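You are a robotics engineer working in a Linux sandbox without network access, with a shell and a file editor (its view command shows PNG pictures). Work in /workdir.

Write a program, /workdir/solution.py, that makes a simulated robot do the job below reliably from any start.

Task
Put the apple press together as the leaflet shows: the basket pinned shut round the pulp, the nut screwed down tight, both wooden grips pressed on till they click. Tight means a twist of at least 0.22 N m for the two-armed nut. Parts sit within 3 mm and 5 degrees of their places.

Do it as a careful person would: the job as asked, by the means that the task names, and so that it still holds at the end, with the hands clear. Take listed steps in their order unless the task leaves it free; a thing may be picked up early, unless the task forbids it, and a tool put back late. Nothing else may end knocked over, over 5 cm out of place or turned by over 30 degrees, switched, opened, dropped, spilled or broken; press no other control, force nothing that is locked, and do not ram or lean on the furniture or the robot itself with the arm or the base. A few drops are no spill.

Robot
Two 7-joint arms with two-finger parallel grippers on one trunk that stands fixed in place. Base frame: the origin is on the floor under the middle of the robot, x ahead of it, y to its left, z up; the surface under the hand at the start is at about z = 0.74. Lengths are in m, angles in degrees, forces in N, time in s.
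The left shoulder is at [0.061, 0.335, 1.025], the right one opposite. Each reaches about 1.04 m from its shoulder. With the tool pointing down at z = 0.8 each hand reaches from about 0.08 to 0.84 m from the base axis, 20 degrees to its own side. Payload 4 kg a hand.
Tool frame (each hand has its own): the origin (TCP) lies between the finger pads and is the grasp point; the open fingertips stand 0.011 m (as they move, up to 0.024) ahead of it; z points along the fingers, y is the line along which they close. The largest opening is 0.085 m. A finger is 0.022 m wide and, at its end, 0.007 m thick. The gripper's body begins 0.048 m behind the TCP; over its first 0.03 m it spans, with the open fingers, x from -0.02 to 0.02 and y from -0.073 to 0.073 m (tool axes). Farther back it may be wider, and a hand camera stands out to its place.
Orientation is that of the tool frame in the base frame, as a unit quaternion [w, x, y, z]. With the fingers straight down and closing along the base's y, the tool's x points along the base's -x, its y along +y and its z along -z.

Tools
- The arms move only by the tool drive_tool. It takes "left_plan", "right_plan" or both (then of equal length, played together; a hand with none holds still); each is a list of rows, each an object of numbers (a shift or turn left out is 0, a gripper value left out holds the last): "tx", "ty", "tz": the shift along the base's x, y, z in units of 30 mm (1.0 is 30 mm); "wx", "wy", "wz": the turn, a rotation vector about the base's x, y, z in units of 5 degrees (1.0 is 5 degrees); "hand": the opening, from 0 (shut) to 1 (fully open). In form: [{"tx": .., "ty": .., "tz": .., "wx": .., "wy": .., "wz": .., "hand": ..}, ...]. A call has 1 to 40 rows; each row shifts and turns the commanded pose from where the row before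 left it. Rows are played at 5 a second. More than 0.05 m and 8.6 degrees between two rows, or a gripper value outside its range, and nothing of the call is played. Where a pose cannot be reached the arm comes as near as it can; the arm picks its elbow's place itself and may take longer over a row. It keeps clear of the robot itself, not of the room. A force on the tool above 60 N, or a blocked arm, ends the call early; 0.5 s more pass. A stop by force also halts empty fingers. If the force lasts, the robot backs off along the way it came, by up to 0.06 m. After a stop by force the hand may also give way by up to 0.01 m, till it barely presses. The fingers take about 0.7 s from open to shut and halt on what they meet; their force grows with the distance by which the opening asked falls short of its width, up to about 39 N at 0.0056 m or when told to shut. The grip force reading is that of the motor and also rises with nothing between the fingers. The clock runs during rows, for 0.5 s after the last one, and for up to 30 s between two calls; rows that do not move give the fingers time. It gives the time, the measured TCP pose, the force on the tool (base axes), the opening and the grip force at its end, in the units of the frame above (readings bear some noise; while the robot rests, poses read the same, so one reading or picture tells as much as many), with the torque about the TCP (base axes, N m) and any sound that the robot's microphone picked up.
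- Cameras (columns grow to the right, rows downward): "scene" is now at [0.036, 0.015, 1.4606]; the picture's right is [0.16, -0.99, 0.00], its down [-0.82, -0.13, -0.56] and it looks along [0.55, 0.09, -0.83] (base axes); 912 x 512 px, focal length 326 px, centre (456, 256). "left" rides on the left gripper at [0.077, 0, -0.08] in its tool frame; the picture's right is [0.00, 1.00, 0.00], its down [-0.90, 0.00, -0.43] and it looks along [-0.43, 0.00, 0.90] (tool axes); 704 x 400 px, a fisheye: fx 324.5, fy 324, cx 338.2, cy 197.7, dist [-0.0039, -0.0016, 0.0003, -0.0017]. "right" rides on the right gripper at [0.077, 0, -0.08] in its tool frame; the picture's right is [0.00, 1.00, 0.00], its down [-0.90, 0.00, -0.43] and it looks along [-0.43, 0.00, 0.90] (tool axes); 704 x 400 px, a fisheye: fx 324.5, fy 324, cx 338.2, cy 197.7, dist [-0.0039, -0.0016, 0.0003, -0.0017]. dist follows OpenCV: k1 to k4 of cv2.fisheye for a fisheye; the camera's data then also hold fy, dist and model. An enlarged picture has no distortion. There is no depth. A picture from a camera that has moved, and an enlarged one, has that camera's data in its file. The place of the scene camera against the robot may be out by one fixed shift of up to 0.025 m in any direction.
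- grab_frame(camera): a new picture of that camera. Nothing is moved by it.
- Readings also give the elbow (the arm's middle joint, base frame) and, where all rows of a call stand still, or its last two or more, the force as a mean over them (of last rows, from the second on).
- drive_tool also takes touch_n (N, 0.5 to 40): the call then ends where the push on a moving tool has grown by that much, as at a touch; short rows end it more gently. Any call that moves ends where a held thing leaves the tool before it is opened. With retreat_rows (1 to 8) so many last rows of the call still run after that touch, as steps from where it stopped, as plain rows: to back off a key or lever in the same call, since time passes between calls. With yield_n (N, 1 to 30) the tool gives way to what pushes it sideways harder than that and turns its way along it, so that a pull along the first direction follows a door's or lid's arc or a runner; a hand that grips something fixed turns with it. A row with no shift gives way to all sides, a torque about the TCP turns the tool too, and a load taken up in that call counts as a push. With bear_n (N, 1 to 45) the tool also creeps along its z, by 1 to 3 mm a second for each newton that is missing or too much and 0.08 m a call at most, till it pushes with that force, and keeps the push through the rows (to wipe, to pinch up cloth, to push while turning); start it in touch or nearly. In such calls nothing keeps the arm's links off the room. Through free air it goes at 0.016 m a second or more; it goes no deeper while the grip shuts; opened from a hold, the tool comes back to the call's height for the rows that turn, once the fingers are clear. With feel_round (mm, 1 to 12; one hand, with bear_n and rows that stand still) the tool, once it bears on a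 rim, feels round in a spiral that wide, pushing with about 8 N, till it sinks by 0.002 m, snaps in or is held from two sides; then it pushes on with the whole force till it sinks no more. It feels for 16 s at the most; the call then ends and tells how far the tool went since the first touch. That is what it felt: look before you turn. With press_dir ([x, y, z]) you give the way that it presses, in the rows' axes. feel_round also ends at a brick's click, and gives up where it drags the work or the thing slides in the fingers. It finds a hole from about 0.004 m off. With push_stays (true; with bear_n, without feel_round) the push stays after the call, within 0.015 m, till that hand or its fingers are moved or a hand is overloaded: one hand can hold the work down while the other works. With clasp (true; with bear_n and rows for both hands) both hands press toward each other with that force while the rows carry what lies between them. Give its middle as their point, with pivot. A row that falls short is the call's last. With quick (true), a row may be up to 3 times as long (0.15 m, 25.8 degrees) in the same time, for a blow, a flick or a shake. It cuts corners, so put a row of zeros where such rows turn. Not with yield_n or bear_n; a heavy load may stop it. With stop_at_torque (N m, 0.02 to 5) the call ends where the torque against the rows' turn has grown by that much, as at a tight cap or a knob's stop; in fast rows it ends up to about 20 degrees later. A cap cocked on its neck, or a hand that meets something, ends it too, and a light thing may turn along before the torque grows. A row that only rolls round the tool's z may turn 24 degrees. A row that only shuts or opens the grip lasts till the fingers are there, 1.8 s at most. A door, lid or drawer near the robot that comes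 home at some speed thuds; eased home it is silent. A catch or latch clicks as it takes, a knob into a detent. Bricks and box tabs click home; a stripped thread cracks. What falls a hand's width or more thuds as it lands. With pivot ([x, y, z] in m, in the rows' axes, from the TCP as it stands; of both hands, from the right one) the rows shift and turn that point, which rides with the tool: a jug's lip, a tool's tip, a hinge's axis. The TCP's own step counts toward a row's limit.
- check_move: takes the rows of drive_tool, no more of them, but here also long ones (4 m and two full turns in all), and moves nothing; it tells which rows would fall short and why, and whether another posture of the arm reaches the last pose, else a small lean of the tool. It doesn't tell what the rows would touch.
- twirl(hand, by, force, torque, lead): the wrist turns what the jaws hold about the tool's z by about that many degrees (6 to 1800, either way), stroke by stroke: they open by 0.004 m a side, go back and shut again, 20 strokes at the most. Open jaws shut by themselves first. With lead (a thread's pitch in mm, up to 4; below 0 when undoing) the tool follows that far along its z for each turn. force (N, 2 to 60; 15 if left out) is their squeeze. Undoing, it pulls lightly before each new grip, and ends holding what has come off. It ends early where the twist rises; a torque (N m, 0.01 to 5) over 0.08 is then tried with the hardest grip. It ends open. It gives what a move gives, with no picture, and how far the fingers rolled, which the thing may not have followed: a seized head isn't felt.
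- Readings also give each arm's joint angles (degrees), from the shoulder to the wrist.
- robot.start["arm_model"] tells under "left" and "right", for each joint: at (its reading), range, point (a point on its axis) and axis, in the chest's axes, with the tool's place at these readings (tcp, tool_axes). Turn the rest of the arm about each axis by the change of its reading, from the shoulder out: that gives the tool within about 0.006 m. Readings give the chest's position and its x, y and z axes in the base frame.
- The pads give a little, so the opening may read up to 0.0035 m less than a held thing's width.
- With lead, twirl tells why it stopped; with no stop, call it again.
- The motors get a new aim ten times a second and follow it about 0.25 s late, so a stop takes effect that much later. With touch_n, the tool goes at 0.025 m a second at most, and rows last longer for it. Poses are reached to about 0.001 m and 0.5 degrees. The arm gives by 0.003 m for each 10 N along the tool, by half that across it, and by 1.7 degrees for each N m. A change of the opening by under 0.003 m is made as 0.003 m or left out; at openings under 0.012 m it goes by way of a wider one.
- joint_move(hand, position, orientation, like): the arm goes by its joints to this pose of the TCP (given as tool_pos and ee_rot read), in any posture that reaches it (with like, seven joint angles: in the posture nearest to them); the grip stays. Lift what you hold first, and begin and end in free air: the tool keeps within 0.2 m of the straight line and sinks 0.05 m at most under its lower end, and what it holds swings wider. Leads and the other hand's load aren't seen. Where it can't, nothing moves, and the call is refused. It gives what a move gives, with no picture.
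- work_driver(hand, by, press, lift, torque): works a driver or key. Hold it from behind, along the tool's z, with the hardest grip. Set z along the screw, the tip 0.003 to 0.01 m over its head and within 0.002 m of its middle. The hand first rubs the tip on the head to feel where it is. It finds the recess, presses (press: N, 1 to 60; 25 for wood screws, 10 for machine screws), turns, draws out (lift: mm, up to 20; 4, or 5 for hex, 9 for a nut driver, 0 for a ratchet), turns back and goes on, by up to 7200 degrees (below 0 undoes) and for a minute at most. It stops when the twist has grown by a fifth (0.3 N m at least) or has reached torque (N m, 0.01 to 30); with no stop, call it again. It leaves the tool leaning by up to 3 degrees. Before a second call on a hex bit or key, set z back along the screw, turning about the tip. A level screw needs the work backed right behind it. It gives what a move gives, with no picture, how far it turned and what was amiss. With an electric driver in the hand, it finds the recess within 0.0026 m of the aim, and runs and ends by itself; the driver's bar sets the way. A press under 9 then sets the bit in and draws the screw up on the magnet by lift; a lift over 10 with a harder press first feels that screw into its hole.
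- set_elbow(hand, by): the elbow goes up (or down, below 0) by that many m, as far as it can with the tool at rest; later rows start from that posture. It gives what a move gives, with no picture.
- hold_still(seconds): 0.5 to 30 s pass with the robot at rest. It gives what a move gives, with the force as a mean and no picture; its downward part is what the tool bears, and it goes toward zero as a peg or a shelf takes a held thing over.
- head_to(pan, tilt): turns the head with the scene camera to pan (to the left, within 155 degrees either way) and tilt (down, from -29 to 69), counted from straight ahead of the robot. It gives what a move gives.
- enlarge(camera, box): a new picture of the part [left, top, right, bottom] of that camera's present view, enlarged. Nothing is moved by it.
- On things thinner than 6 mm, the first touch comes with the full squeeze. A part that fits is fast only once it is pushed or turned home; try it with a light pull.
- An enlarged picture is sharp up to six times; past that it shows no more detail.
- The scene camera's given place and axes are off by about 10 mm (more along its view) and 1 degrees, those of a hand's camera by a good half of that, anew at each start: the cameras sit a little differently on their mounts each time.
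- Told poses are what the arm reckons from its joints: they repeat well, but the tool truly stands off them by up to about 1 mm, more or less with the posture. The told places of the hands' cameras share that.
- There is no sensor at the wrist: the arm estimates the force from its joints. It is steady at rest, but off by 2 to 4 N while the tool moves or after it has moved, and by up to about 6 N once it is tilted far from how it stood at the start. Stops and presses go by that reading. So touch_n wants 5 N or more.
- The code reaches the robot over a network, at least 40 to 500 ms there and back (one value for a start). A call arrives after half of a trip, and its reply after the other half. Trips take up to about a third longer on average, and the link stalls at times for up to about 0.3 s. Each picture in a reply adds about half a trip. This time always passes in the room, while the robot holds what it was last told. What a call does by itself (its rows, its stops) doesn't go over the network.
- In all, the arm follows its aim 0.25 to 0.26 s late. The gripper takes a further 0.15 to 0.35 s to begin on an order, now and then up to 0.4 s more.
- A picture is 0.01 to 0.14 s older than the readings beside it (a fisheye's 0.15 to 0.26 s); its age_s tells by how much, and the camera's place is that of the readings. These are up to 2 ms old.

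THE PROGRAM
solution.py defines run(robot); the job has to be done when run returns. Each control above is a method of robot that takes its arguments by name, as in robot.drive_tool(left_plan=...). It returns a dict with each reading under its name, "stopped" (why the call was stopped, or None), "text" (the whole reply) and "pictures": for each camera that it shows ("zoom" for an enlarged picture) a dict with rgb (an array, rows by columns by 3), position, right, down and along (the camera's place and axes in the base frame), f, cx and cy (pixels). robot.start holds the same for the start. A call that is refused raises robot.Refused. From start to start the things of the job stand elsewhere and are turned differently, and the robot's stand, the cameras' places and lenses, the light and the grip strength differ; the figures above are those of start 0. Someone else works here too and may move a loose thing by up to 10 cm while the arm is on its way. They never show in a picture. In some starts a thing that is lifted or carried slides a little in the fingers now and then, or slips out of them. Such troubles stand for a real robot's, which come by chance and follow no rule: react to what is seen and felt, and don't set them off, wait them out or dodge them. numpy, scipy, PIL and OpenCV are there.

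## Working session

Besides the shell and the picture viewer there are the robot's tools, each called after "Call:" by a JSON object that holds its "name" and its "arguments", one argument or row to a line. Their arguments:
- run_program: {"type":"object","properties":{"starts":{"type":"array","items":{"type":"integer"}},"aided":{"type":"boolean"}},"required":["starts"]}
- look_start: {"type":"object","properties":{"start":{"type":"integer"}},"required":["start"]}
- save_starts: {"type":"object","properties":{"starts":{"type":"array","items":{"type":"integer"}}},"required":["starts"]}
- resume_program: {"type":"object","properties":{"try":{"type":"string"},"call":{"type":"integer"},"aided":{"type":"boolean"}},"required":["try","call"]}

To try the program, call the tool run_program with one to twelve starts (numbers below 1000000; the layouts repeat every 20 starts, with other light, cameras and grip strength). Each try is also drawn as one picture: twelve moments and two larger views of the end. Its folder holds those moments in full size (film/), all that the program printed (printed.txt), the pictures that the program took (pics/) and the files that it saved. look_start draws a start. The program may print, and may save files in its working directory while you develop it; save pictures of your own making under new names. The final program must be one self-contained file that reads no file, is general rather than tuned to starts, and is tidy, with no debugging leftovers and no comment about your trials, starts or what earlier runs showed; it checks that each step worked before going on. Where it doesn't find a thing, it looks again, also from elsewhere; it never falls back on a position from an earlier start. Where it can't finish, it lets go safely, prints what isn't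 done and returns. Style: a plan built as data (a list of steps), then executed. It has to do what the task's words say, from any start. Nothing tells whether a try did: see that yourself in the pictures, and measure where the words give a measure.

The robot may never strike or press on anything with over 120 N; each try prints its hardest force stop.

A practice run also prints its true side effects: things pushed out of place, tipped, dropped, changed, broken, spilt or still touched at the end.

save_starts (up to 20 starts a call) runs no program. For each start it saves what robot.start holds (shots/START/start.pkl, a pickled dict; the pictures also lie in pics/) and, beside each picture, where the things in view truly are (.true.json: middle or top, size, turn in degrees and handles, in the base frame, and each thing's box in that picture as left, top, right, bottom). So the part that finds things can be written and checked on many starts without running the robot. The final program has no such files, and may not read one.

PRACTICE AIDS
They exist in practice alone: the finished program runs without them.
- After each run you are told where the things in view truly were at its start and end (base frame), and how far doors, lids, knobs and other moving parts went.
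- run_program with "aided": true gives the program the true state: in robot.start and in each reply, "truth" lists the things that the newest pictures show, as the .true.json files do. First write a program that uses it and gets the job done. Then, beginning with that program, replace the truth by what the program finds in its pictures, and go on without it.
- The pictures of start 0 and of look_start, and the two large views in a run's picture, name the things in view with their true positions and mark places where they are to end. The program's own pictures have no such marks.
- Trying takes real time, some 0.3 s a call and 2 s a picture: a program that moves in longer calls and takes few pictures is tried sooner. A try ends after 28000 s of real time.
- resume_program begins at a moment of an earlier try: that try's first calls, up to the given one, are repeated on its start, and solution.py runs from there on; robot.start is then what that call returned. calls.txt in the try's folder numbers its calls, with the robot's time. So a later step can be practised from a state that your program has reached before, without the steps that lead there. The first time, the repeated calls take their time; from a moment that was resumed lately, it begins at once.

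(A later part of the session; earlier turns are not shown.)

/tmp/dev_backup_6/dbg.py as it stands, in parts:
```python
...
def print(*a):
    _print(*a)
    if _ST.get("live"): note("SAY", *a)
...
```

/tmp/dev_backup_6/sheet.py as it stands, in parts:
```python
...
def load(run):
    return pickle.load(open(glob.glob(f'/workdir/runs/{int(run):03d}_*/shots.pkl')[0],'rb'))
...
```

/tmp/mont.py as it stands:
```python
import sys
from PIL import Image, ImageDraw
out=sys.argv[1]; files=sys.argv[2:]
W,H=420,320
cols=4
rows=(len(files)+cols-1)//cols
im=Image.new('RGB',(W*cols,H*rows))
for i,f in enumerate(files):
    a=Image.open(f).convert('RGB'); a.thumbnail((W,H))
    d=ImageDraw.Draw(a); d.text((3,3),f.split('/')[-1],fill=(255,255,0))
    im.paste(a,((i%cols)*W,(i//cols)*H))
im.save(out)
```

```bash
cd /workdir/dev; cat rp.py | head -50; cat t55.py | head -40; ls ../runs/041_start146; tail -30 ../runs/041_start146/calls.txt | cut -c1-200
```

```text
# offline helpers on a recorded run
import glob,pickle,sys,os,time
src=''.join(open('/workdir/dev/'+f).read() for f in ('p1_shapes.py','p2_vision.py','p3_motion.py','p4_job.py','dbg.py'))
exec(src)
from sheet import sheet
_ST['log']='/tmp/replay.txt'
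def rec(run):
    a,*b=str(run).split('.'); d=glob.glob(f'/workdir/runs/{int(a):03d}_start'+(b[0] if b else '*'))[0]; return pickle.load(open(d+'/rec.pkl','rb'))
def dec(r):
    r=dict(r); r['pictures']={c:{**p,'rgb':cv2.imdecode(p['rgb'],1)} for c,p in r['pictures'].items()}; return r
def overlay(v,items,up=1,blockers=()):
    im=cv2.resize(v.lens['rgb'],None,fx=up,fy=up,interpolation=cv2.INTER_CUBIC)
    im=(255*(im/255.)**.75).astype(np.uint8)
    for s,T,*col in items:
        e=visible_edges(v,s,T,3000,[v.fingers,*blockers] if v.fingers else [])
        for (x,y),r in zip(v.project(carry(T,e.points)),e.rim): cv2.circle(im,(int((x+.5)*up),int((y+.5)*up)),1,col[0] if col else (0,255,255) if r else (255,255,0),-1)
    return im
class Stop(BaseException): pass
class Fake:
    Refused=RuntimeError
    def __init__(s,run,until=10**9): s.start,s.rec=rec(run); s.i=0; s.until=until
    def __getattr__(s,name):
        def f(**k):
            if s.i>=min(len(s.rec),s.until): raise Stop('end')
            n,kk,r=s.rec[s.i]; s.i+=1
            if n!=name: raise Stop(f'diverged at {s.i}: {n} vs {name}')
            return dec(r)
        return f
def replay(run_no,until=10**9):
    F=[]; open(_ST['log'],'w'); _ST.update(n=0,rec=[],hook=lambda views,shape,start,fit,a,k:F.append(dict(n=_ST['n'],views=views,shape=shape,start=start,fit=fit,a=a,k=k,truth=_ST['truth'])))
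    try: run(Fake(run_no,until))
    except Stop as e: print(e)
    return F
def show(F,ns,cols=3,w=640):
    ims=[]
    for n in ns:
        L=[f for f in F if f['n']==n]; by={}
        for f in L:
            if id(f['shape']) not in by or f['fit'].quality>by[id(f['shape'])]['fit'].quality: by[id(f['shape'])]=f
        v=L[0]['views'][-1]; im=overlay(v,[])
        for f in by.values():
            e=visible_edges(v,f['shape'],f['fit'].frame,3000,[v.fingers,*f['k'].get('blockers',())])
            for (x,y),r in zip(v.project(carry(f['fit'].frame,e.points)),e.rim): cv2.circle(im,(int(x+.5),int(y+.5)),1,(0,255,255) if r else (255,255,0),-1)
        cv2.putText(im,str(n),(10,30),0,1,(255,255,255),2); ims.append(im)
    if os.path.exists('/tmp/a.png'): os.remove('/tmp/a.png')
    sheet(ims,cols,w=w,h=w)
# every pick of a half: the grasp and how it went
import glob,re,sys,pickle
for run in sys.argv[1:]:
  for d in sorted(glob.glob(f'/workdir/runs/{run}_start*')):
    L=open(d+'/log.txt').read().split('\n'); print('==',d[-11:])
    for i,l in enumerate(L):
        m=re.search(r"> plan (\w+)-eyed half \('(\w)\w+', 'pitch (\d+)', 'wrist (\S+)', 'strain (\S+)'",l)
        if not m: continue
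        out=''; j=i+1; feel=None
        while j<len(L) and 'SAY' not in L[j] and '> plan' not in L[j]:
            x=L[j]
            if 'touch_n' in x and feel is None:
                feel=re.search(r'#(\d+) drive . (\[.*?\]) yaw (\S+) lean (\S+)',x); out+='#%s %s y%s l%s %s'%(*feel.groups(),'TOUCH' if 'stopped' in x else '')
                w=re.search(r' w (\S+)',L[j+1]); out+=' w'+(w[1] if w else '?')
            if 'see_load' in x and 'load' not in out: out+=' load'+x.split()[3][0]
            j+=1
        res=L[j].split('SAY')[1][:45] if j<len(L) and 'SAY' in L[j] else ''
        t=[x for x in L[:i] if 'inspect '+m[1] in x and 'True' in x]
        if 'miss' in res or 'stop' in res or 'shift' in res or "isn't" in res or '-v' in sys.argv: print(l[:6],m[1][0],m[2],'p'+m[3],'wr',m[4],'|',re.sub(' +',' ',t[-1].split('True')[1].split('cpu')[0]) if t else '','|',re.sub(' +',' ',out),'|',res[10:])
calls.txt
film
film.png
pics
printed.txt
solution.py
393 1070.3 s drive_tool
394 1075.4 s drive_tool
395 1080.6 s drive_tool
396 1082.2 s drive_tool
397 1088.2 s drive_tool
398 1090.4 s drive_tool
399 1094.5 s drive_tool
400 1094.9 s enlarge
401 1097.2 s drive_tool
402 1100.8 s drive_tool
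403 1103.0 s drive_tool
404 1103.4 s enlarge
405 1106.2 s drive_tool
406 1114.6 s drive_tool
407 1115.1 s enlarge
408 1116.1 s enlarge
409 1118.1 s drive_tool
410 1122.5 s drive_tool
411 1123.0 s enlarge
412 1125.0 s drive_tool
413 1126.7 s drive_tool
414 1129.3 s drive_tool
415 1131.3 s drive_tool
416 1131.7 s enlarge
417 1138.1 s drive_tool
418 1139.3 s drive_tool
419 1144.4 s drive_tool
420 1149.6 s drive_tool
421 1151.2 s drive_tool
422 1156.2 s drive_tool
```

Call:
{"name": "run_program", "arguments": {
  "starts": [157,158,159,160,161,162,163,164,165,166,167,168],
  "aided": false
}}

```text
start 157: the program ran to its end; ended at 887 s after 392 calls; force stops 0; side effects: none; picture: runs/042_start157/film.png
truly, at the start (base frame, m): iron press pan middle [0.499, 0.123, 0.83], turned -93.0 degrees; basket half with black eyes middle [0.513, 0.347, 0.783], turned -83.0 degrees; basket half with red eyes middle [0.397, 0.347, 0.783], turned 91.0 degrees; pressing disc middle [0.555, -0.107, 0.756], turned -94.0 degrees; thick steel washer middle [0.337, -0.234, 0.744], turned -107.0 degrees; brass-headed pin middle [0.42, 0.515, 0.771], turned -98.0 degrees; dark spacer block middle [0.421, -0.047, 0.747], turned -89.0 degrees; brass-headed pin middle [0.545, 0.513, 0.771], turned -67.0 degrees; dark spacer block middle [0.405, -0.176, 0.747], turned -93.0 degrees; two-armed nut middle [0.289, -0.016, 0.76], turned -88.0 degrees; wooden grip middle [0.526, -0.204, 0.761], turned -90.0 degrees; wooden grip middle [0.499, -0.279, 0.761], turned -124.0 degrees; leaflet middle [0.782, 0.195, 0.873], turned -105.0 degrees; pin holder middle [0.42, 0.515, 0.758], turned -98.0 degrees; pin holder middle [0.545, 0.513, 0.758], turned -67.0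 degrees
truly, at the end (base frame, m): iron press pan middle [0.501, 0.127, 0.83], turned -108.0 degrees; basket half with black eyes middle [0.54, 0.113, 0.813], turned -107.0 degrees; basket half with red eyes middle [0.486, 0.131, 0.813], turned 73.0 degrees; pressing disc middle [0.514, 0.123, 0.846], turned -123.0 degrees; thick steel washer middle [0.514, 0.123, 0.896], turned -108.0 degrees; brass-headed pin middle [0.537, 0.198, 0.838], turned 124.0 degrees; dark spacer block middle [0.513, 0.123, 0.869], turned -73.0 degrees; brass-headed pin middle [0.49, 0.046, 0.838], turned 165.0 degrees; dark spacer block middle [0.513, 0.124, 0.884], turned -65.0 degrees; two-armed nut middle [0.513, 0.123, 0.92], turned -82.0 degrees; wooden grip middle [0.506, 0.175, 0.941], turned -118.0 degrees; wooden grip middle [0.521, 0.072, 0.941], turned -15.0 degrees; pin holder middle [0.42, 0.515, 0.758], turned -98.0 degrees; pin holder middle [0.545, 0.513, 0.758], turned -67.0 degrees
The press is put together.

start 158: the program ran to its end; ended at 1053 s after 463 calls; force stops 0; side effects: none; picture: runs/042_start158/film.png
truly, at the start (base frame, m): iron press pan middle [0.486, 0.102, 0.83], turned -69.0 degrees; basket half with black eyes middle [0.532, 0.351, 0.783], turned -91.0 degrees; basket half with red eyes middle [0.412, 0.336, 0.783], turned 90.0 degrees; pressing disc middle [0.573, -0.122, 0.756], turned -92.0 degrees; thick steel washer middle [0.502, -0.227, 0.744], turned -98.0 degrees; brass-headed pin middle [0.351, 0.511, 0.771], turned -93.0 degrees; dark spacer block middle [0.451, -0.067, 0.747], turned -83.0 degrees; brass-headed pin middle [0.671, 0.397, 0.771], turned -74.0 degrees; dark spacer block middle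 [0.402, -0.169, 0.747], turned -99.0 degrees; two-armed nut middle [0.318, -0.115, 0.76], turned -95.0 degrees; wooden grip middle [0.647, -0.242, 0.761], turned -64.0 degrees; wooden grip middle [0.42, -0.247, 0.761], turned -78.0 degrees; leaflet middle [0.786, 0.065, 0.873], turned -79.0 degrees
truly, at the end (base frame, m): iron press pan middle [0.487, 0.102, 0.83], turned -70.0 degrees; basket half with black eyes middle [0.526, 0.117, 0.813], turned -70.0 degrees; basket half with red eyes middle [0.473, 0.097, 0.813], turned 110.0 degrees; pressing disc middle [0.5, 0.107, 0.846], turned -83.0 degrees; thick steel washer middle [0.5, 0.107, 0.896], turned -60.0 degrees; brass-headed pin middle [0.471, 0.181, 0.838], turned 157.0 degrees; dark spacer block middle [0.499, 0.106, 0.869], turned -75.0 degrees; brass-headed pin middle [0.527, 0.033, 0.838], turned -149.0 degrees; dark spacer block middle [0.5, 0.107, 0.884], turned -106.0 degrees; two-armed nut middle [0.499, 0.107, 0.92], turned -131.0 degrees; wooden grip middle [0.465, 0.068, 0.941], turned -25.0 degrees; wooden grip middle [0.533, 0.146, 0.941], turned -117.0 degrees; pin holder middle [0.351, 0.51, 0.758], turned -93.0 degrees
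The press is put together.

start 159: the program ran to its end; ended at 902 s after 416 calls; force stops 0; side effects: none; picture: runs/042_start159/film.png
truly, at the start (base frame, m): iron press pan middle [0.475, 0.084, 0.83], turned -85.0 degrees; basket half with black eyes middle [0.518, 0.328, 0.783], turned -101.0 degrees; basket half with red eyes middle [0.393, 0.345, 0.783], turned 83.0 degrees; pressing disc middle [0.555, -0.097, 0.756], turned -96.0 degrees; thick steel washer middle [0.414, -0.27, 0.744], turned -105.0 degrees; brass-headed pin middle [0.448, 0.492, 0.771], turned -95.0 degrees; dark spacer block middle [0.375, -0.095, 0.747], turned -105.0 degrees; brass-headed pin middle [0.646, 0.476, 0.771], turned -106.0 degrees; dark spacer block middle [0.41, -0.175, 0.747], turned -69.0 degrees; two-armed nut middle [0.304, -0.116, 0.76], turned -87.0 degrees; wooden grip middle [0.655, -0.217, 0.761], turned -62.0 degrees; wooden grip middle [0.543, -0.207, 0.761], turned -64.0 degrees; leaflet middle [0.764, 0.217, 0.873], turned -91.0 degrees; pin holder middle [0.448, 0.492, 0.758], turned -95.0 degrees; pin holder middle [0.646, 0.476, 0.758], turned -106.0 degrees
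truly, at the end (base frame, m): iron press pan middle [0.475, 0.084, 0.83], turned -85.0 degrees; basket half with black eyes middle [0.516, 0.086, 0.813], turned -85.0 degrees; basket half with red eyes middle [0.46, 0.082, 0.813], turned 94.0 degrees; pressing disc middle [0.488, 0.085, 0.846], turned -101.0 degrees; thick steel washer middle [0.488, 0.086, 0.896], turned -84.0 degrees; brass-headed pin middle [0.494, 0.004, 0.838], turned 173.0 degrees; dark spacer block middle [0.487, 0.085, 0.884], turned -81.0 degrees; brass-headed pin middle [0.482, 0.163, 0.838], turned 142.0 degrees; dark spacer block middle [0.488, 0.085, 0.869], turned -64.0 degrees; two-armed nut middle [0.488, 0.085, 0.92], turned -160.0 degrees; wooden grip middle [0.537, 0.103, 0.941], turned -75.0 degrees; wooden grip middle [0.439, 0.067, 0.941], turned -34.0 degrees; pin holder middle [0.448, 0.492, 0.758], turned -95.0 degrees; pin holder middle [0.646, 0.476, 0.758], turned -106.0 degrees
Setback: the fingers missed the second spacer.
The press is put together.

start 160: the program ran to its end; ended at 1057 s after 469 calls; force stops 0; side effects: none; picture: runs/042_start160/film.png
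truly, at the start (base frame, m): iron press pan middle [0.515, 0.115, 0.83], turned -103.0 degrees; basket half with black eyes middle [0.586, 0.346, 0.783], turned -56.0 degrees; basket half with red eyes middle [0.391, 0.338, 0.783], turned 71.0 degrees; pressing disc middle [0.608, -0.074, 0.756], turned -81.0 degrees; thick steel washer middle [0.383, -0.198, 0.744], turned -112.0 degrees; brass-headed pin middle [0.452, 0.5, 0.771], turned -84.0 degrees; dark spacer block middle [0.406, -0.069, 0.747], turned -63.0 degrees; brass-headed pin middle [0.598, 0.518, 0.771], turned -84.0 degrees; dark spacer block middle [0.491, -0.094, 0.747], turned -72.0 degrees; two-armed nut middle [0.326, -0.141, 0.76], turned -93.0 degrees; wooden grip middle [0.477, -0.251, 0.761], turned -78.0 degrees; wooden grip middle [0.674, -0.283, 0.761], turned -125.0 degrees; leaflet middle [0.798, 0.113, 0.873], turned -95.0 degrees
truly, at the end (base frame, m): iron press pan middle [0.515, 0.115, 0.83], turned -104.0 degrees; basket half with black eyes middle [0.555, 0.106, 0.813], turned -104.0 degrees; basket half with red eyes middle [0.5, 0.118, 0.813], turned 77.0 degrees; pressing disc middle [0.529, 0.113, 0.846], turned -54.0 degrees; thick steel washer middle [0.529, 0.112, 0.896], turned -112.0 degrees; brass-headed pin middle [0.509, 0.034, 0.838], turned 153.0 degrees; dark spacer block middle [0.528, 0.111, 0.884], turned -43.0 degrees; brass-headed pin middle [0.546, 0.191, 0.838], turned -41.0 degrees; dark spacer block middle [0.529, 0.112, 0.869], turned -33.0 degrees; two-armed nut middle [0.528, 0.112, 0.92], turned -59.0 degrees; wooden grip middle [0.501, 0.156, 0.941], turned -170.0 degrees; wooden grip middle [0.555, 0.068, 0.941], turned -132.0 degrees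; pin holder middle [0.452, 0.499, 0.758], turned -84.0 degrees; pin holder middle [0.598, 0.518, 0.758], turned -84.0 degrees
Setback: the first grip doesn't go down onto its seat.
The press is put together.

start 161: the program ran to its end; ended at 988 s after 382 calls; force stops 0; side effects: none; picture: runs/042_start161/film.png
truly, at the start (base frame, m): iron press pan middle [0.433, 0.087, 0.83], turned -92.0 degrees; basket half with black eyes middle [0.586, 0.322, 0.783], turned -106.0 degrees; basket half with red eyes middle [0.359, 0.367, 0.783], turned 106.0 degrees; pressing disc middle [0.591, -0.087, 0.756], turned -90.0 degrees; thick steel washer middle [0.411, -0.263, 0.744], turned -121.0 degrees; brass-headed pin middle [0.47, 0.403, 0.771], turned -105.0 degrees; dark spacer block middle [0.454, -0.056, 0.747], turned -81.0 degrees; brass-headed pin middle [0.445, 0.514, 0.771], turned -105.0 degrees; dark spacer block middle [0.396, -0.136, 0.747], turned -78.0 degrees; two-armed nut middle [0.314, -0.128, 0.76], turned -82.0 degrees; wooden grip middle [0.649, -0.19, 0.761], turned -107.0 degrees; wooden grip middle [0.476, -0.255, 0.761], turned -65.0 degrees; pin holder middle [0.47, 0.403, 0.758], turned -105.0 degrees
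truly, at the end (base frame, m): iron press pan middle [0.433, 0.087, 0.83], turned -92.0 degrees; basket half with black eyes middle [0.475, 0.085, 0.813], turned -93.0 degrees; basket half with red eyes middle [0.419, 0.088, 0.813], turned 87.0 degrees; pressing disc middle [0.447, 0.087, 0.846], turned -85.0 degrees; thick steel washer middle [0.446, 0.087, 0.896], turned -78.0 degrees; brass-headed pin middle [0.45, 0.167, 0.838], turned 149.0 degrees; dark spacer block middle [0.446, 0.087, 0.869], turned 13.0 degrees; brass-headed pin middle [0.443, 0.007, 0.838], turned 134.0 degrees; dark spacer block middle [0.447, 0.087, 0.884], turned -63.0 degrees; two-armed nut middle [0.446, 0.087, 0.92], turned -155.0 degrees; wooden grip middle [0.493, 0.109, 0.941], turned -111.0 degrees; wooden grip middle [0.399, 0.064, 0.941], turned -23.0 degrees; pin holder middle [0.445, 0.514, 0.758], turned -105.0 degrees; pin holder middle [0.469, 0.403, 0.758], turned -105.0 degrees
The press is put together.

start 162: the program ran to its end; ended at 892 s after 405 calls; force stops 0; side effects: none; picture: runs/042_start162/film.png
truly, at the start (base frame, m): iron press pan middle [0.419, 0.096, 0.83], turned -65.0 degrees; basket half with black eyes middle [0.553, 0.342, 0.783], turned -84.0 degrees; basket half with red eyes middle [0.44, 0.334, 0.783], turned 87.0 degrees; pressing disc middle [0.547, -0.102, 0.756], turned -87.0 degrees; thick steel washer middle [0.396, -0.259, 0.744], turned -102.0 degrees; brass-headed pin middle [0.455, 0.513, 0.771], turned -96.0 degrees; dark spacer block middle [0.45, -0.07, 0.747], turned -90.0 degrees; brass-headed pin middle [0.675, 0.402, 0.771], turned -99.0 degrees; dark spacer block middle [0.449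, -0.168, 0.747], turned -97.0 degrees; two-armed nut middle [0.369, -0.123, 0.76], turned -110.0 degrees; wooden grip middle [0.622, -0.225, 0.761], turned -78.0 degrees; wooden grip middle [0.667, -0.278, 0.761], turned -53.0 degrees; leaflet middle [0.739, 0.125, 0.873], turned -91.0 degrees
truly, at the end (base frame, m): iron press pan middle [0.419, 0.097, 0.83], turned -65.0 degrees; basket half with black eyes middle [0.457, 0.114, 0.813], turned -65.0 degrees; basket half with red eyes middle [0.406, 0.091, 0.813], turned 116.0 degrees; pressing disc middle [0.432, 0.103, 0.846], turned -84.0 degrees; thick steel washer middle [0.432, 0.103, 0.896], turned -73.0 degrees; brass-headed pin middle [0.397, 0.174, 0.838], turned 174.0 degrees; dark spacer block middle [0.432, 0.103, 0.884], turned -64.0 degrees; brass-headed pin middle [0.466, 0.031, 0.838], turned 178.0 degrees; dark spacer block middle [0.432, 0.103, 0.869], turned -74.0 degrees; two-armed nut middle [0.432, 0.103, 0.92], turned -153.0 degrees; wooden grip middle [0.386, 0.079, 0.941], turned -33.0 degrees; wooden grip middle [0.478, 0.126, 0.941], turned 52.0 degrees; pin holder middle [0.455, 0.513, 0.758], turned -96.0 degrees
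The press is put together.

start 163: the program ran to its end; ended at 892 s after 395 calls; force stops 0; side effects: none; picture: runs/042_start163/film.png
truly, at the start (base frame, m): iron press pan middle [0.537, 0.101, 0.83], turned -106.0 degrees; basket half with black eyes middle [0.517, 0.34, 0.783], turned -91.0 degrees; basket half with red eyes middle [0.352, 0.274, 0.783], turned 87.0 degrees; pressing disc middle [0.62, -0.103, 0.756], turned -109.0 degrees; thick steel washer middle [0.47, -0.239, 0.744], turned -57.0 degrees; brass-headed pin middle [0.412, 0.478, 0.771], turned -53.0 degrees; dark spacer block middle [0.489, -0.062, 0.747], turned -72.0 degrees; brass-headed pin middle [0.627, 0.366, 0.771], turned -85.0 degrees; dark spacer block middle [0.405, -0.107, 0.747], turned -68.0 degrees; two-armed nut middle [0.329, -0.134, 0.76], turned -93.0 degrees; wooden grip middle [0.54, -0.207, 0.761], turned -107.0 degrees; wooden grip middle [0.492, -0.167, 0.761], turned -54.0 degrees; pin holder middle [0.627, 0.366, 0.758], turned -85.0 degrees
truly, at the end (base frame, m): iron press pan middle [0.538, 0.101, 0.83], turned -107.0 degrees; basket half with black eyes middle [0.577, 0.089, 0.813], turned -107.0 degrees; basket half with red eyes middle [0.523, 0.105, 0.813], turned 73.0 degrees; pressing disc middle [0.551, 0.098, 0.846], turned -167.0 degrees; thick steel washer middle [0.551, 0.097, 0.896], turned -58.0 degrees; brass-headed pin middle [0.527, 0.02, 0.838], turned -179.0 degrees; dark spacer block middle [0.55, 0.097, 0.869], turned -38.0 degrees; brass-headed pin middle [0.573, 0.173, 0.838], turned -31.0 degrees; dark spacer block middle [0.551, 0.097, 0.884], turned -68.0 degrees; two-armed nut middle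 [0.55, 0.097, 0.92], turned -62.0 degrees; wooden grip middle [0.575, 0.051, 0.941], turned -147.0 degrees; wooden grip middle [0.526, 0.143, 0.941], turned -85.0 degrees; pin holder middle [0.412, 0.478, 0.758], turned -53.0 degrees
The press is put together.

start 164: the program ran to its end; ended at 1426 s after 662 calls; force stops 0; side effects: press grip2 is still touched; picture: runs/042_start164/film.png
truly, at the start (base frame, m): iron press pan middle [0.517, 0.098, 0.83], turned -109.0 degrees; basket half with black eyes middle [0.656, 0.327, 0.783], turned -76.0 degrees; basket half with red eyes middle [0.475, 0.347, 0.783], turned 98.0 degrees; pressing disc middle [0.599, -0.111, 0.756], turned -85.0 degrees; thick steel washer middle [0.44, -0.236, 0.744], turned -82.0 degrees; brass-headed pin middle [0.351, 0.441, 0.771], turned -117.0 degrees; dark spacer block middle [0.334, -0.027, 0.747], turned -86.0 degrees; brass-headed pin middle [0.502, 0.508, 0.771], turned -120.0 degrees; dark spacer block middle [0.456, -0.163, 0.747], turned -67.0 degrees; two-armed nut middle [0.369, -0.157, 0.76], turned -109.0 degrees; wooden grip middle [0.533, -0.237, 0.761], turned -101.0 degrees; wooden grip middle [0.537, -0.308, 0.761], turned -97.0 degrees
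truly, at the end (base frame, m): iron press pan middle [0.518, 0.099, 0.83], turned -111.0 degrees; basket half with black eyes middle [0.557, 0.085, 0.813], turned -111.0 degrees; basket half with red eyes middle [0.504, 0.105, 0.813], turned 69.0 degrees; pressing disc middle [0.531, 0.094, 0.846], turned -73.0 degrees; thick steel washer middle [0.531, 0.095, 0.896], turned -41.0 degrees; brass-headed pin middle [0.502, 0.02, 0.838], turned 115.0 degrees; dark spacer block middle [0.531, 0.095, 0.884], turned -72.0 degrees; brass-headed pin middle [0.559, 0.17, 0.838], turned -90.0 degrees; dark spacer block middle [0.53, 0.094, 0.869], turned -56.0 degrees; two-armed nut middle [0.53, 0.094, 0.92], turned -110.0 degrees; wooden grip middle [0.548, 0.143, 0.941], turned -6.0 degrees; wooden grip middle [0.079, 0.095, 0.151], turned -164.0 degrees; pin holder middle [0.502, 0.508, 0.758], turned -120.0 degrees; pin holder middle [0.351, 0.441, 0.758], turned -117.0 degrees
Setback: the second spacer doesn't sit on its seat.
Setback: the second spacer isn't where it was.
Setback: the second spacer isn't where it was.
Setback: the second grip slipped out of the fingers.
Setback: the second grip is nowhere to be seen.
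Setback: the second grip is nowhere to be seen.
Setback: the second grip is nowhere to be seen.
Setback: the second grip is nowhere to be seen.
Setback: the second grip is nowhere to be seen.
Not done: set the second grip on its stud; press the second grip home.

start 165: the program ran to its end; ended at 923 s after 396 calls; force stops 0; side effects: none; picture: runs/042_start165/film.png
truly, at the start (base frame, m): iron press pan middle [0.508, 0.085, 0.83], turned -86.0 degrees; basket half with black eyes middle [0.58, 0.302, 0.783], turned -101.0 degrees; basket half with red eyes middle [0.381, 0.332, 0.783], turned 61.0 degrees; pressing disc middle [0.543, -0.143, 0.756], turned -90.0 degrees; thick steel washer middle [0.425, -0.266, 0.744], turned -86.0 degrees; brass-headed pin middle [0.369, 0.473, 0.771], turned -77.0 degrees; dark spacer block middle [0.442, -0.062, 0.747], turned -101.0 degrees; brass-headed pin middle [0.553, 0.504, 0.771], turned -109.0 degrees; dark spacer block middle [0.398, -0.149, 0.747], turned -76.0 degrees; two-armed nut middle [0.302, -0.066, 0.76], turned -99.0 degrees; wooden grip middle [0.667, -0.198, 0.761], turned -85.0 degrees; wooden grip middle [0.476, -0.243, 0.761], turned -122.0 degrees; pin holder middle [0.369, 0.473, 0.758], turned -77.0 degrees; leaflet middle [0.807, 0.191, 0.873], turned -104.0 degrees
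truly, at the end (base frame, m): iron press pan middle [0.508, 0.087, 0.83], turned -91.0 degrees; basket half with black eyes middle [0.549, 0.085, 0.813], turned -91.0 degrees; basket half with red eyes middle [0.493, 0.087, 0.813], turned 89.0 degrees; pressing disc middle [0.523, 0.086, 0.846], turned -89.0 degrees; thick steel washer middle [0.522, 0.088, 0.896], turned -56.0 degrees; brass-headed pin middle [0.523, 0.165, 0.838], turned 166.0 degrees; dark spacer block middle [0.521, 0.087, 0.869], turned -61.0 degrees; brass-headed pin middle [0.52, 0.006, 0.838], turned 141.0 degrees; dark spacer block middle [0.522, 0.088, 0.884], turned -61.0 degrees; two-armed nut middle [0.522, 0.087, 0.92], turned -154.0 degrees; wooden grip middle [0.475, 0.064, 0.941], turned -63.0 degrees; wooden grip middle [0.568, 0.109, 0.941], turned -155.0 degrees; pin holder middle [0.369, 0.473, 0.758], turned -77.0 degrees; pin holder middle [0.552, 0.504, 0.758], turned -109.0 degrees
The press is put together.

start 166: the program ran to its end; ended at 1065 s after 424 calls; force stops 0; side effects: none; picture: runs/042_start166/film.png
truly, at the start (base frame, m): iron press pan middle [0.444, 0.064, 0.83], turned -88.0 degrees; basket half with black eyes middle [0.567, 0.305, 0.783], turned -93.0 degrees; basket half with red eyes middle [0.34, 0.278, 0.783], turned 85.0 degrees; pressing disc middle [0.569, -0.127, 0.756], turned -109.0 degrees; thick steel washer middle [0.436, -0.218, 0.744], turned -108.0 degrees; brass-headed pin middle [0.484, 0.428, 0.771], turned -89.0 degrees; dark spacer block middle [0.441, -0.073, 0.747], turned -97.0 degrees; brass-headed pin middle [0.417, 0.501, 0.771], turned -104.0 degrees; dark spacer block middle [0.433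, -0.149, 0.747], turned -101.0 degrees; two-armed nut middle [0.359, -0.168, 0.76], turned -85.0 degrees; wooden grip middle [0.589, -0.259, 0.761], turned -118.0 degrees; wooden grip middle [0.497, -0.302, 0.761], turned -111.0 degrees; leaflet middle [0.798, 0.163, 0.873], turned -92.0 degrees; pin holder middle [0.484, 0.428, 0.758], turned -89.0 degrees; pin holder middle [0.417, 0.501, 0.758], turned -104.0 degrees
truly, at the end (base frame, m): iron press pan middle [0.443, 0.065, 0.83], turned -92.0 degrees; basket half with black eyes middle [0.484, 0.063, 0.813], turned -92.0 degrees; basket half with red eyes middle [0.428, 0.065, 0.813], turned 88.0 degrees; pressing disc middle [0.456, 0.064, 0.846], turned 15.0 degrees; thick steel washer middle [0.457, 0.065, 0.896], turned -79.0 degrees; brass-headed pin middle [0.454, -0.016, 0.838], turned 165.0 degrees; dark spacer block middle [0.457, 0.065, 0.884], turned -61.0 degrees; brass-headed pin middle [0.458, 0.143, 0.838], turned 134.0 degrees; dark spacer block middle [0.457, 0.065, 0.869], turned -87.0 degrees; two-armed nut middle [0.457, 0.064, 0.92], turned -168.0 degrees; wooden grip middle [0.508, 0.075, 0.941], turned -84.0 degrees; wooden grip middle [0.406, 0.054, 0.941], turned -79.0 degrees; pin holder middle [0.417, 0.501, 0.758], turned -104.0 degrees; pin holder middle [0.484, 0.428, 0.758], turned -89.0 degrees
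Setback: the fingers missed the second spacer.
The press is put together.

start 167: the program ran to its end; ended at 1009 s after 451 calls; force stops 0; side effects: none; picture: runs/042_start167/film.png
truly, at the start (base frame, m): iron press pan middle [0.505, 0.102, 0.83], turned -98.0 degrees; basket half with black eyes middle [0.589, 0.314, 0.783], turned -96.0 degrees; basket half with red eyes middle [0.377, 0.33, 0.783], turned 108.0 degrees; pressing disc middle [0.608, -0.125, 0.756], turned -102.0 degrees; thick steel washer middle [0.408, -0.234, 0.744], turned -82.0 degrees; brass-headed pin middle [0.398, 0.482, 0.771], turned -104.0 degrees; dark spacer block middle [0.474, -0.043, 0.747], turned -91.0 degrees; brass-headed pin middle [0.568, 0.529, 0.771], turned -74.0 degrees; dark spacer block middle [0.459, -0.152, 0.747], turned -86.0 degrees; two-armed nut middle [0.341, -0.096, 0.76], turned -87.0 degrees; wooden grip middle [0.485, -0.283, 0.761], turned -79.0 degrees; wooden grip middle [0.627, -0.272, 0.761], turned -128.0 degrees; leaflet middle [0.773, 0.173, 0.873], turned -84.0 degrees
truly, at the end (base frame, m): iron press pan middle [0.505, 0.102, 0.83], turned -98.0 degrees; basket half with black eyes middle [0.547, 0.096, 0.813], turned -98.0 degrees; basket half with red eyes middle [0.49, 0.104, 0.813], turned 82.0 degrees; pressing disc middle [0.519, 0.101, 0.846], turned -157.0 degrees; thick steel washer middle [0.52, 0.101, 0.896], turned -90.0 degrees; brass-headed pin middle [0.529, 0.179, 0.838], turned 134.0 degrees; dark spacer block middle [0.519, 0.101, 0.884], turned -34.0 degrees; brass-headed pin middle [0.508, 0.021, 0.838], turned 160.0 degrees; dark spacer block middle [0.519, 0.101, 0.869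], turned -60.0 degrees; two-armed nut middle [0.519, 0.1, 0.92], turned -156.0 degrees; wooden grip middle [0.566, 0.122, 0.941], turned -117.0 degrees; wooden grip middle [0.471, 0.079, 0.941], turned -80.0 degrees; pin holder middle [0.398, 0.481, 0.758], turned -104.0 degrees; pin holder middle [0.568, 0.529, 0.758], turned -74.0 degrees
Setback: the second pin slipped out of the fingers.
Setback: the fingers missed the washer.
The press is put together.

start 168: the program ran to its end; ended at 922 s after 419 calls; force stops 0; side effects: none; picture: runs/042_start168/film.png
truly, at the start (base frame, m): iron press pan middle [0.47, 0.122, 0.83], turned -91.0 degrees; basket half with black eyes middle [0.591, 0.351, 0.783], turned -86.0 degrees; basket half with red eyes middle [0.372, 0.319, 0.783], turned 95.0 degrees; pressing disc middle [0.545, -0.09, 0.756], turned -88.0 degrees; thick steel washer middle [0.419, -0.211, 0.744], turned -90.0 degrees; brass-headed pin middle [0.466, 0.526, 0.771], turned -121.0 degrees; dark spacer block middle [0.415, -0.062, 0.747], turned -74.0 degrees; brass-headed pin middle [0.553, 0.511, 0.771], turned -111.0 degrees; dark spacer block middle [0.435, -0.149, 0.747], turned -92.0 degrees; two-armed nut middle [0.293, -0.126, 0.76], turned -88.0 degrees; wooden grip middle [0.485, -0.275, 0.761], turned -105.0 degrees; wooden grip middle [0.548, -0.21, 0.761], turned -72.0 degrees
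truly, at the end (base frame, m): iron press pan middle [0.47, 0.122, 0.83], turned -91.0 degrees; basket half with black eyes middle [0.511, 0.121, 0.813], turned -92.0 degrees; basket half with red eyes middle [0.456, 0.123, 0.813], turned 88.0 degrees; pressing disc middle [0.484, 0.123, 0.846], turned -93.0 degrees; thick steel washer middle [0.484, 0.123, 0.896], turned -46.0 degrees; brass-headed pin middle [0.486, 0.201, 0.838], turned 115.0 degrees; dark spacer block middle [0.484, 0.122, 0.884], turned -52.0 degrees; brass-headed pin middle [0.481, 0.042, 0.838], turned 135.0 degrees; dark spacer block middle [0.484, 0.122, 0.869], turned -47.0 degrees; two-armed nut middle [0.484, 0.122, 0.92], turned -151.0 degrees; wooden grip middle [0.438, 0.097, 0.941], turned -78.0 degrees; wooden grip middle [0.53, 0.147, 0.941], turned -108.0 degrees; pin holder middle [0.466, 0.526, 0.758], turned -121.0 degrees; pin holder middle [0.553, 0.511, 0.758], turned -111.0 degrees
The press is put together.
```

View /workdir/runs/042_start164/film.png

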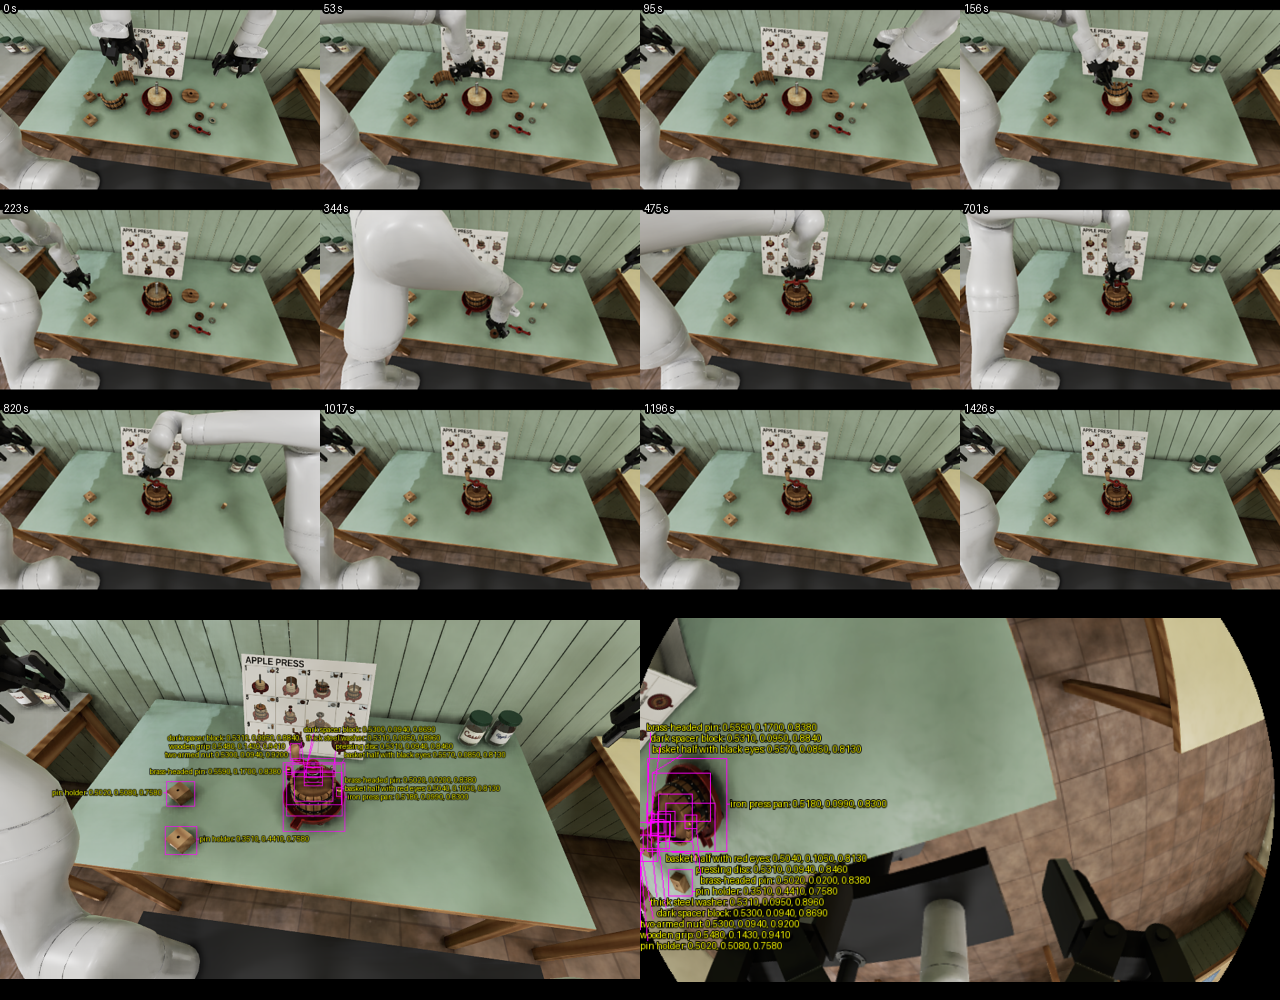

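```bash
cd /workdir/runs/042_start164; ls pics | wc -l; ls pics | sed -n '1,4p;$p'; cat printed.txt; awk '{printf "%s %s %s | ", $1,$2,substr($4,1,5)} NR%8==0{print ""}' calls.txt | sed -n '52,84p'; ls film
```

```text
442
000_left.json
000_left.png
000_right.json
000_right.png
723_zoom.png
Setback: the second spacer doesn't sit on its seat.
Setback: the second spacer isn't where it was.
Setback: the second spacer isn't where it was.
Setback: the second grip slipped out of the fingers.
Setback: the second grip is nowhere to be seen.
Setback: the second grip is nowhere to be seen.
Setback: the second grip is nowhere to be seen.
Setback: the second grip is nowhere to be seen.
Setback: the second grip is nowhere to be seen.
Not done: set the second grip on its stud; press the second grip home.
409 878.5 enlar | 410 883.3 drive | 411 887.5 drive | 412 889.2 drive | 413 889.3 enlar | 414 890.8 enlar | 415 891.5 enlar | 416 895.9 drive | 
417 899.9 drive | 418 900.6 drive | 419 900.7 enlar | 420 902.6 enlar | 421 907.0 drive | 422 911.3 drive | 423 912.1 drive | 424 912.1 enlar | 
425 918.3 drive | 426 920.9 drive | 427 921.6 drive | 428 921.7 enlar | 429 925.6 drive | 430 929.1 drive | 431 929.9 drive | 432 929.9 enlar | 
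433 935.4 drive | 434 938.0 drive | 435 938.7 drive | 436 938.8 enlar | 437 940.8 enlar | 438 943.9 drive | 439 946.6 drive | 440 947.4 drive | 
441 947.4 enlar | 442 951.6 drive | 443 952.3 drive | 444 952.4 enlar | 445 954.3 enlar | 446 957.7 drive | 447 958.4 drive | 448 958.5 enlar | 
449 962.7 drive | 450 966.5 drive | 451 967.2 drive | 452 967.2 enlar | 453 971.3 drive | 454 972.1 drive | 455 972.1 enlar | 456 977.2 drive | 
457 981.3 drive | 458 982.1 drive | 459 982.1 enlar | 460 983.5 enlar | 461 988.1 drive | 462 992.0 drive | 463 992.8 drive | 464 992.8 enlar | 
465 994.2 enlar | 466 998.8 drive | 467 1003.1 drive | 468 1003.9 drive | 469 1003.9 enlar | 470 1009.8 drive | 471 1012.3 drive | 472 1013.1 drive | 
473 1013.1 enlar | 474 1016.9 drive | 475 1020.4 drive | 476 1021.2 drive | 477 1021.2 enlar | 478 1026.2 drive | 479 1028.8 drive | 480 1029.5 drive | 
481 1029.6 enlar | 482 1031.4 enlar | 483 1032.0 enlar | 484 1038.8 drive | 485 1038.8 enlar | 486 1041.2 drive | 487 1041.3 enlar | 488 1047.7 drive | 
489 1047.7 enlar | 490 1050.6 drive | 491 1050.6 enlar | 492 1060.6 drive | 493 1063.4 drive | 494 1064.1 drive | 495 1064.2 enlar | 496 1068.2 drive | 
497 1069.0 drive | 498 1069.0 enlar | 499 1070.3 enlar | 500 1073.7 drive | 501 1074.4 drive | 502 1074.5 enlar | 503 1078.5 drive | 504 1082.3 drive | 
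505 1083.0 drive | 506 1083.1 enlar | 507 1086.4 drive | 508 1087.2 drive | 509 1087.2 enlar | 510 1091.5 drive | 511 1095.7 drive | 512 1096.4 drive | 
513 1096.5 enlar | 514 1098.7 enlar | 515 1099.7 enlar | 516 1104.2 drive | 517 1108.2 drive | 518 1109.0 drive | 519 1109.0 enlar | 520 1110.5 enlar | 
521 1114.7 drive | 522 1119.0 drive | 523 1119.8 drive | 524 1119.8 enlar | 525 1121.2 enlar | 526 1125.9 drive | 527 1128.5 drive | 528 1129.2 drive | 
529 1129.2 enlar | 530 1133.1 drive | 531 1136.7 drive | 532 1137.5 drive | 533 1137.5 enlar | 534 1138.9 enlar | 535 1143.9 drive | 536 1144.0 enlar | 
537 1147.4 drive | 538 1147.4 enlar | 539 1155.8 drive | 540 1158.4 drive | 541 1159.1 drive | 542 1159.2 enlar | 543 1160.7 enlar | 544 1166.0 drive | 
545 1166.1 enlar | 546 1168.5 drive | 547 1168.6 enlar | 548 1178.1 drive | 549 1180.9 drive | 550 1181.6 drive | 551 1181.7 enlar | 552 1185.4 drive | 
553 1186.1 drive | 554 1186.2 enlar | 555 1190.9 drive | 556 1191.6 drive | 557 1191.7 enlar | 558 1195.7 drive | 559 1199.5 drive | 560 1200.2 drive | 
561 1200.2 enlar | 562 1204.2 drive | 563 1204.9 drive | 564 1205.0 enlar | 565 1209.9 drive | 566 1214.1 drive | 567 1214.8 drive | 568 1214.9 enlar | 
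569 1216.8 enlar | 570 1217.2 enlar | 571 1217.7 enlar | 572 1222.4 drive | 573 1226.3 drive | 574 1227.1 drive | 575 1227.1 enlar | 576 1229.1 enlar | 
577 1233.0 drive | 578 1233.0 enlar | 579 1235.8 drive | 580 1235.9 enlar | 581 1244.5 drive | 582 1248.9 drive | 583 1249.6 drive | 584 1249.7 enlar | 
585 1256.0 drive | 586 1258.6 drive | 587 1259.3 drive | 588 1259.4 enlar | 589 1263.8 drive | 590 1267.4 drive | 591 1268.1 drive | 592 1268.2 enlar | 
593 1270.4 enlar | 594 1274.5 drive | 595 1277.1 drive | 596 1277.9 drive | 597 1277.9 enlar | 598 1279.8 enlar | 599 1285.2 drive | 600 1285.2 enlar | 
601 1288.5 drive | 602 1288.5 enlar | 603 1298.3 drive | 604 1301.1 drive | 605 1301.8 drive | 606 1301.9 enlar | 607 1306.0 drive | 608 1306.7 drive | 
609 1306.8 enlar | 610 1308.7 enlar | 611 1312.1 drive | 612 1312.8 drive | 613 1312.8 enlar | 614 1317.2 drive | 615 1321.0 drive | 616 1321.8 drive | 
617 1321.8 enlar | 618 1325.8 drive | 619 1326.6 drive | 620 1326.6 enlar | 621 1331.2 drive | 622 1335.4 drive | 623 1336.1 drive | 624 1336.2 enlar | 
625 1338.3 enlar | 626 1343.0 drive | 627 1346.8 drive | 628 1347.6 drive | 629 1347.6 enlar | 630 1349.5 enlar | 631 1354.0 drive | 632 1358.3 drive | 
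633 1359.1 drive | 634 1359.1 enlar | 635 1365.2 drive | 636 1367.8 drive | 637 1368.5 drive | 638 1368.6 enlar | 639 1373.1 drive | 640 1376.6 drive | 
641 1377.4 drive | 642 1377.4 enlar | 643 1383.0 drive | 644 1385.7 drive | 645 1386.5 drive | 646 1386.5 enlar | 647 1388.4 enlar | 648 1394.7 drive | 
649 1394.7 enlar | 650 1398.0 drive | 651 1398.0 enlar | 652 1408.2 drive | 653 1410.9 drive | 654 1411.7 drive | 655 1411.7 enlar | 656 1416.0 drive | 
657 1416.8 drive | 658 1416.8 enlar | 659 1421.1 drive | 660 1421.8 drive | 661 1421.9 enlar | 662 1425.9 drive | 00_0s.png
01_53s.png
02_95s.png
03_156s.png
04_223s.png
05_344s.png
06_475s.png
07_701s.png
08_820s.png
09_1017s.png
10_1196s.png
11_1426s.png
```

```bash
cd /workdir/runs/042_start164; sed -n 385,412p calls.txt | tr '\n' '|'; echo; python - <<'E'
import glob,json
fs=sorted(glob.glob('pics/*_zoom.json'))
en=[l.split() for l in open('calls.txt') if 'enlarge' in l]
print(len(fs),len(en))
for f,e in zip(fs,en):
    if 380<int(e[0])<416:
        j=json.load(open(f)); print(f,e[:2],{k:j[k] for k in j if k in('position','along','camera')})
E
```

```text
385 823.3 s drive_tool|386 825.3 s drive_tool|387 826.9 s drive_tool|388 826.9 s enlarge|389 832.3 s drive_tool|390 834.2 s drive_tool|391 838.6 s drive_tool|392 843.2 s drive_tool|393 844.3 s drive_tool|394 849.7 s drive_tool|395 851.5 s drive_tool|396 855.1 s drive_tool|397 855.1 s enlarge|398 856.7 s drive_tool|399 859.6 s drive_tool|400 861.4 s drive_tool|401 861.5 s enlarge|402 863.6 s drive_tool|403 869.4 s drive_tool|404 871.6 s drive_tool|405 873.3 s drive_tool|406 873.4 s enlarge|407 877.7 s drive_tool|408 878.5 s drive_tool|409 878.5 s enlarge|410 883.3 s drive_tool|411 887.5 s drive_tool|412 889.2 s drive_tool|
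218 218
pics/435_zoom.json ['383', '820.4'] {'position': [0.57, 0.16, 1.0652], 'along': [0.0043, -0.0012, -1.0]}
pics/440_zoom.json ['388', '826.9'] {'position': [0.5327, 0.0946, 1.1099], 'along': [-0.0747, -0.0602, -0.9954]}
pics/449_zoom.json ['397', '855.1'] {'position': [0.617, -0.3105, 0.9263], 'along': [-0.4288, 0.0215, -0.9032]}
pics/453_zoom.json ['401', '861.5'] {'position': [0.6173, -0.3112, 0.8561], 'along': [-0.4288, 0.0145, -0.9033]}
pics/459_zoom.json ['406', '873.4'] {'position': [0.5182, -0.0427, 1.1797], 'along': [-0.1691, -0.107, -0.9798]}
pics/462_zoom.json ['409', '878.5'] {'position': [0.4801, -0.1802, 1.1803], 'along': [-0.1812, -0.0673, -0.9812]}
pics/466_zoom.json ['413', '889.3'] {'position': [0.5004, 0.101, 1.1804], 'along': [-0.1782, 0.0949, -0.9794]}
pics/467_zoom.json ['414', '890.8'] {'position': [0.5004, 0.101, 1.1804], 'along': [-0.1782, 0.0949, -0.9794]}
pics/468_zoom.json ['415', '891.5'] {'position': [0.5004, 0.101, 1.1804], 'along': [-0.1782, 0.0949, -0.9794]}
```

```bash
cd /workdir/runs/042_start164; python /tmp/mont.py /tmp/m164.png pics/449_zoom.png pics/453_zoom.png pics/459_zoom.png pics/462_zoom.png pics/466_zoom.png pics/467_zoom.png; sed -n 1,400p /workdir/dev/p1_shapes.py | grep -n -i -B1 -A6 "grip"
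```

```text
220-    *(lathe("steel", [(0, 19), (4, 19), (4, 38), (2.7, 40), (0, 40)], at=(x, 0)) for x in (-53, 53)))
221:GRIP = Shape(lathe("wood", [(4.3, 0), (10, 0), (10, 20), (12, 25), (12, 37), (9, 42), (0, 42), (0, 21), (4.3, 21)]),
222-             spacing=1.5 * MM)
223-LEAFLET = Shape(Piece(capped(np.array(
224-    [[(-96, y, 0), (-94, y, 0), (40, y, 265), (38, y, 265)] for y in (-210, 210)]) * MM), "paper"), spacing=4 * MM)
225-
226-
227-def fingertip(opening):
```

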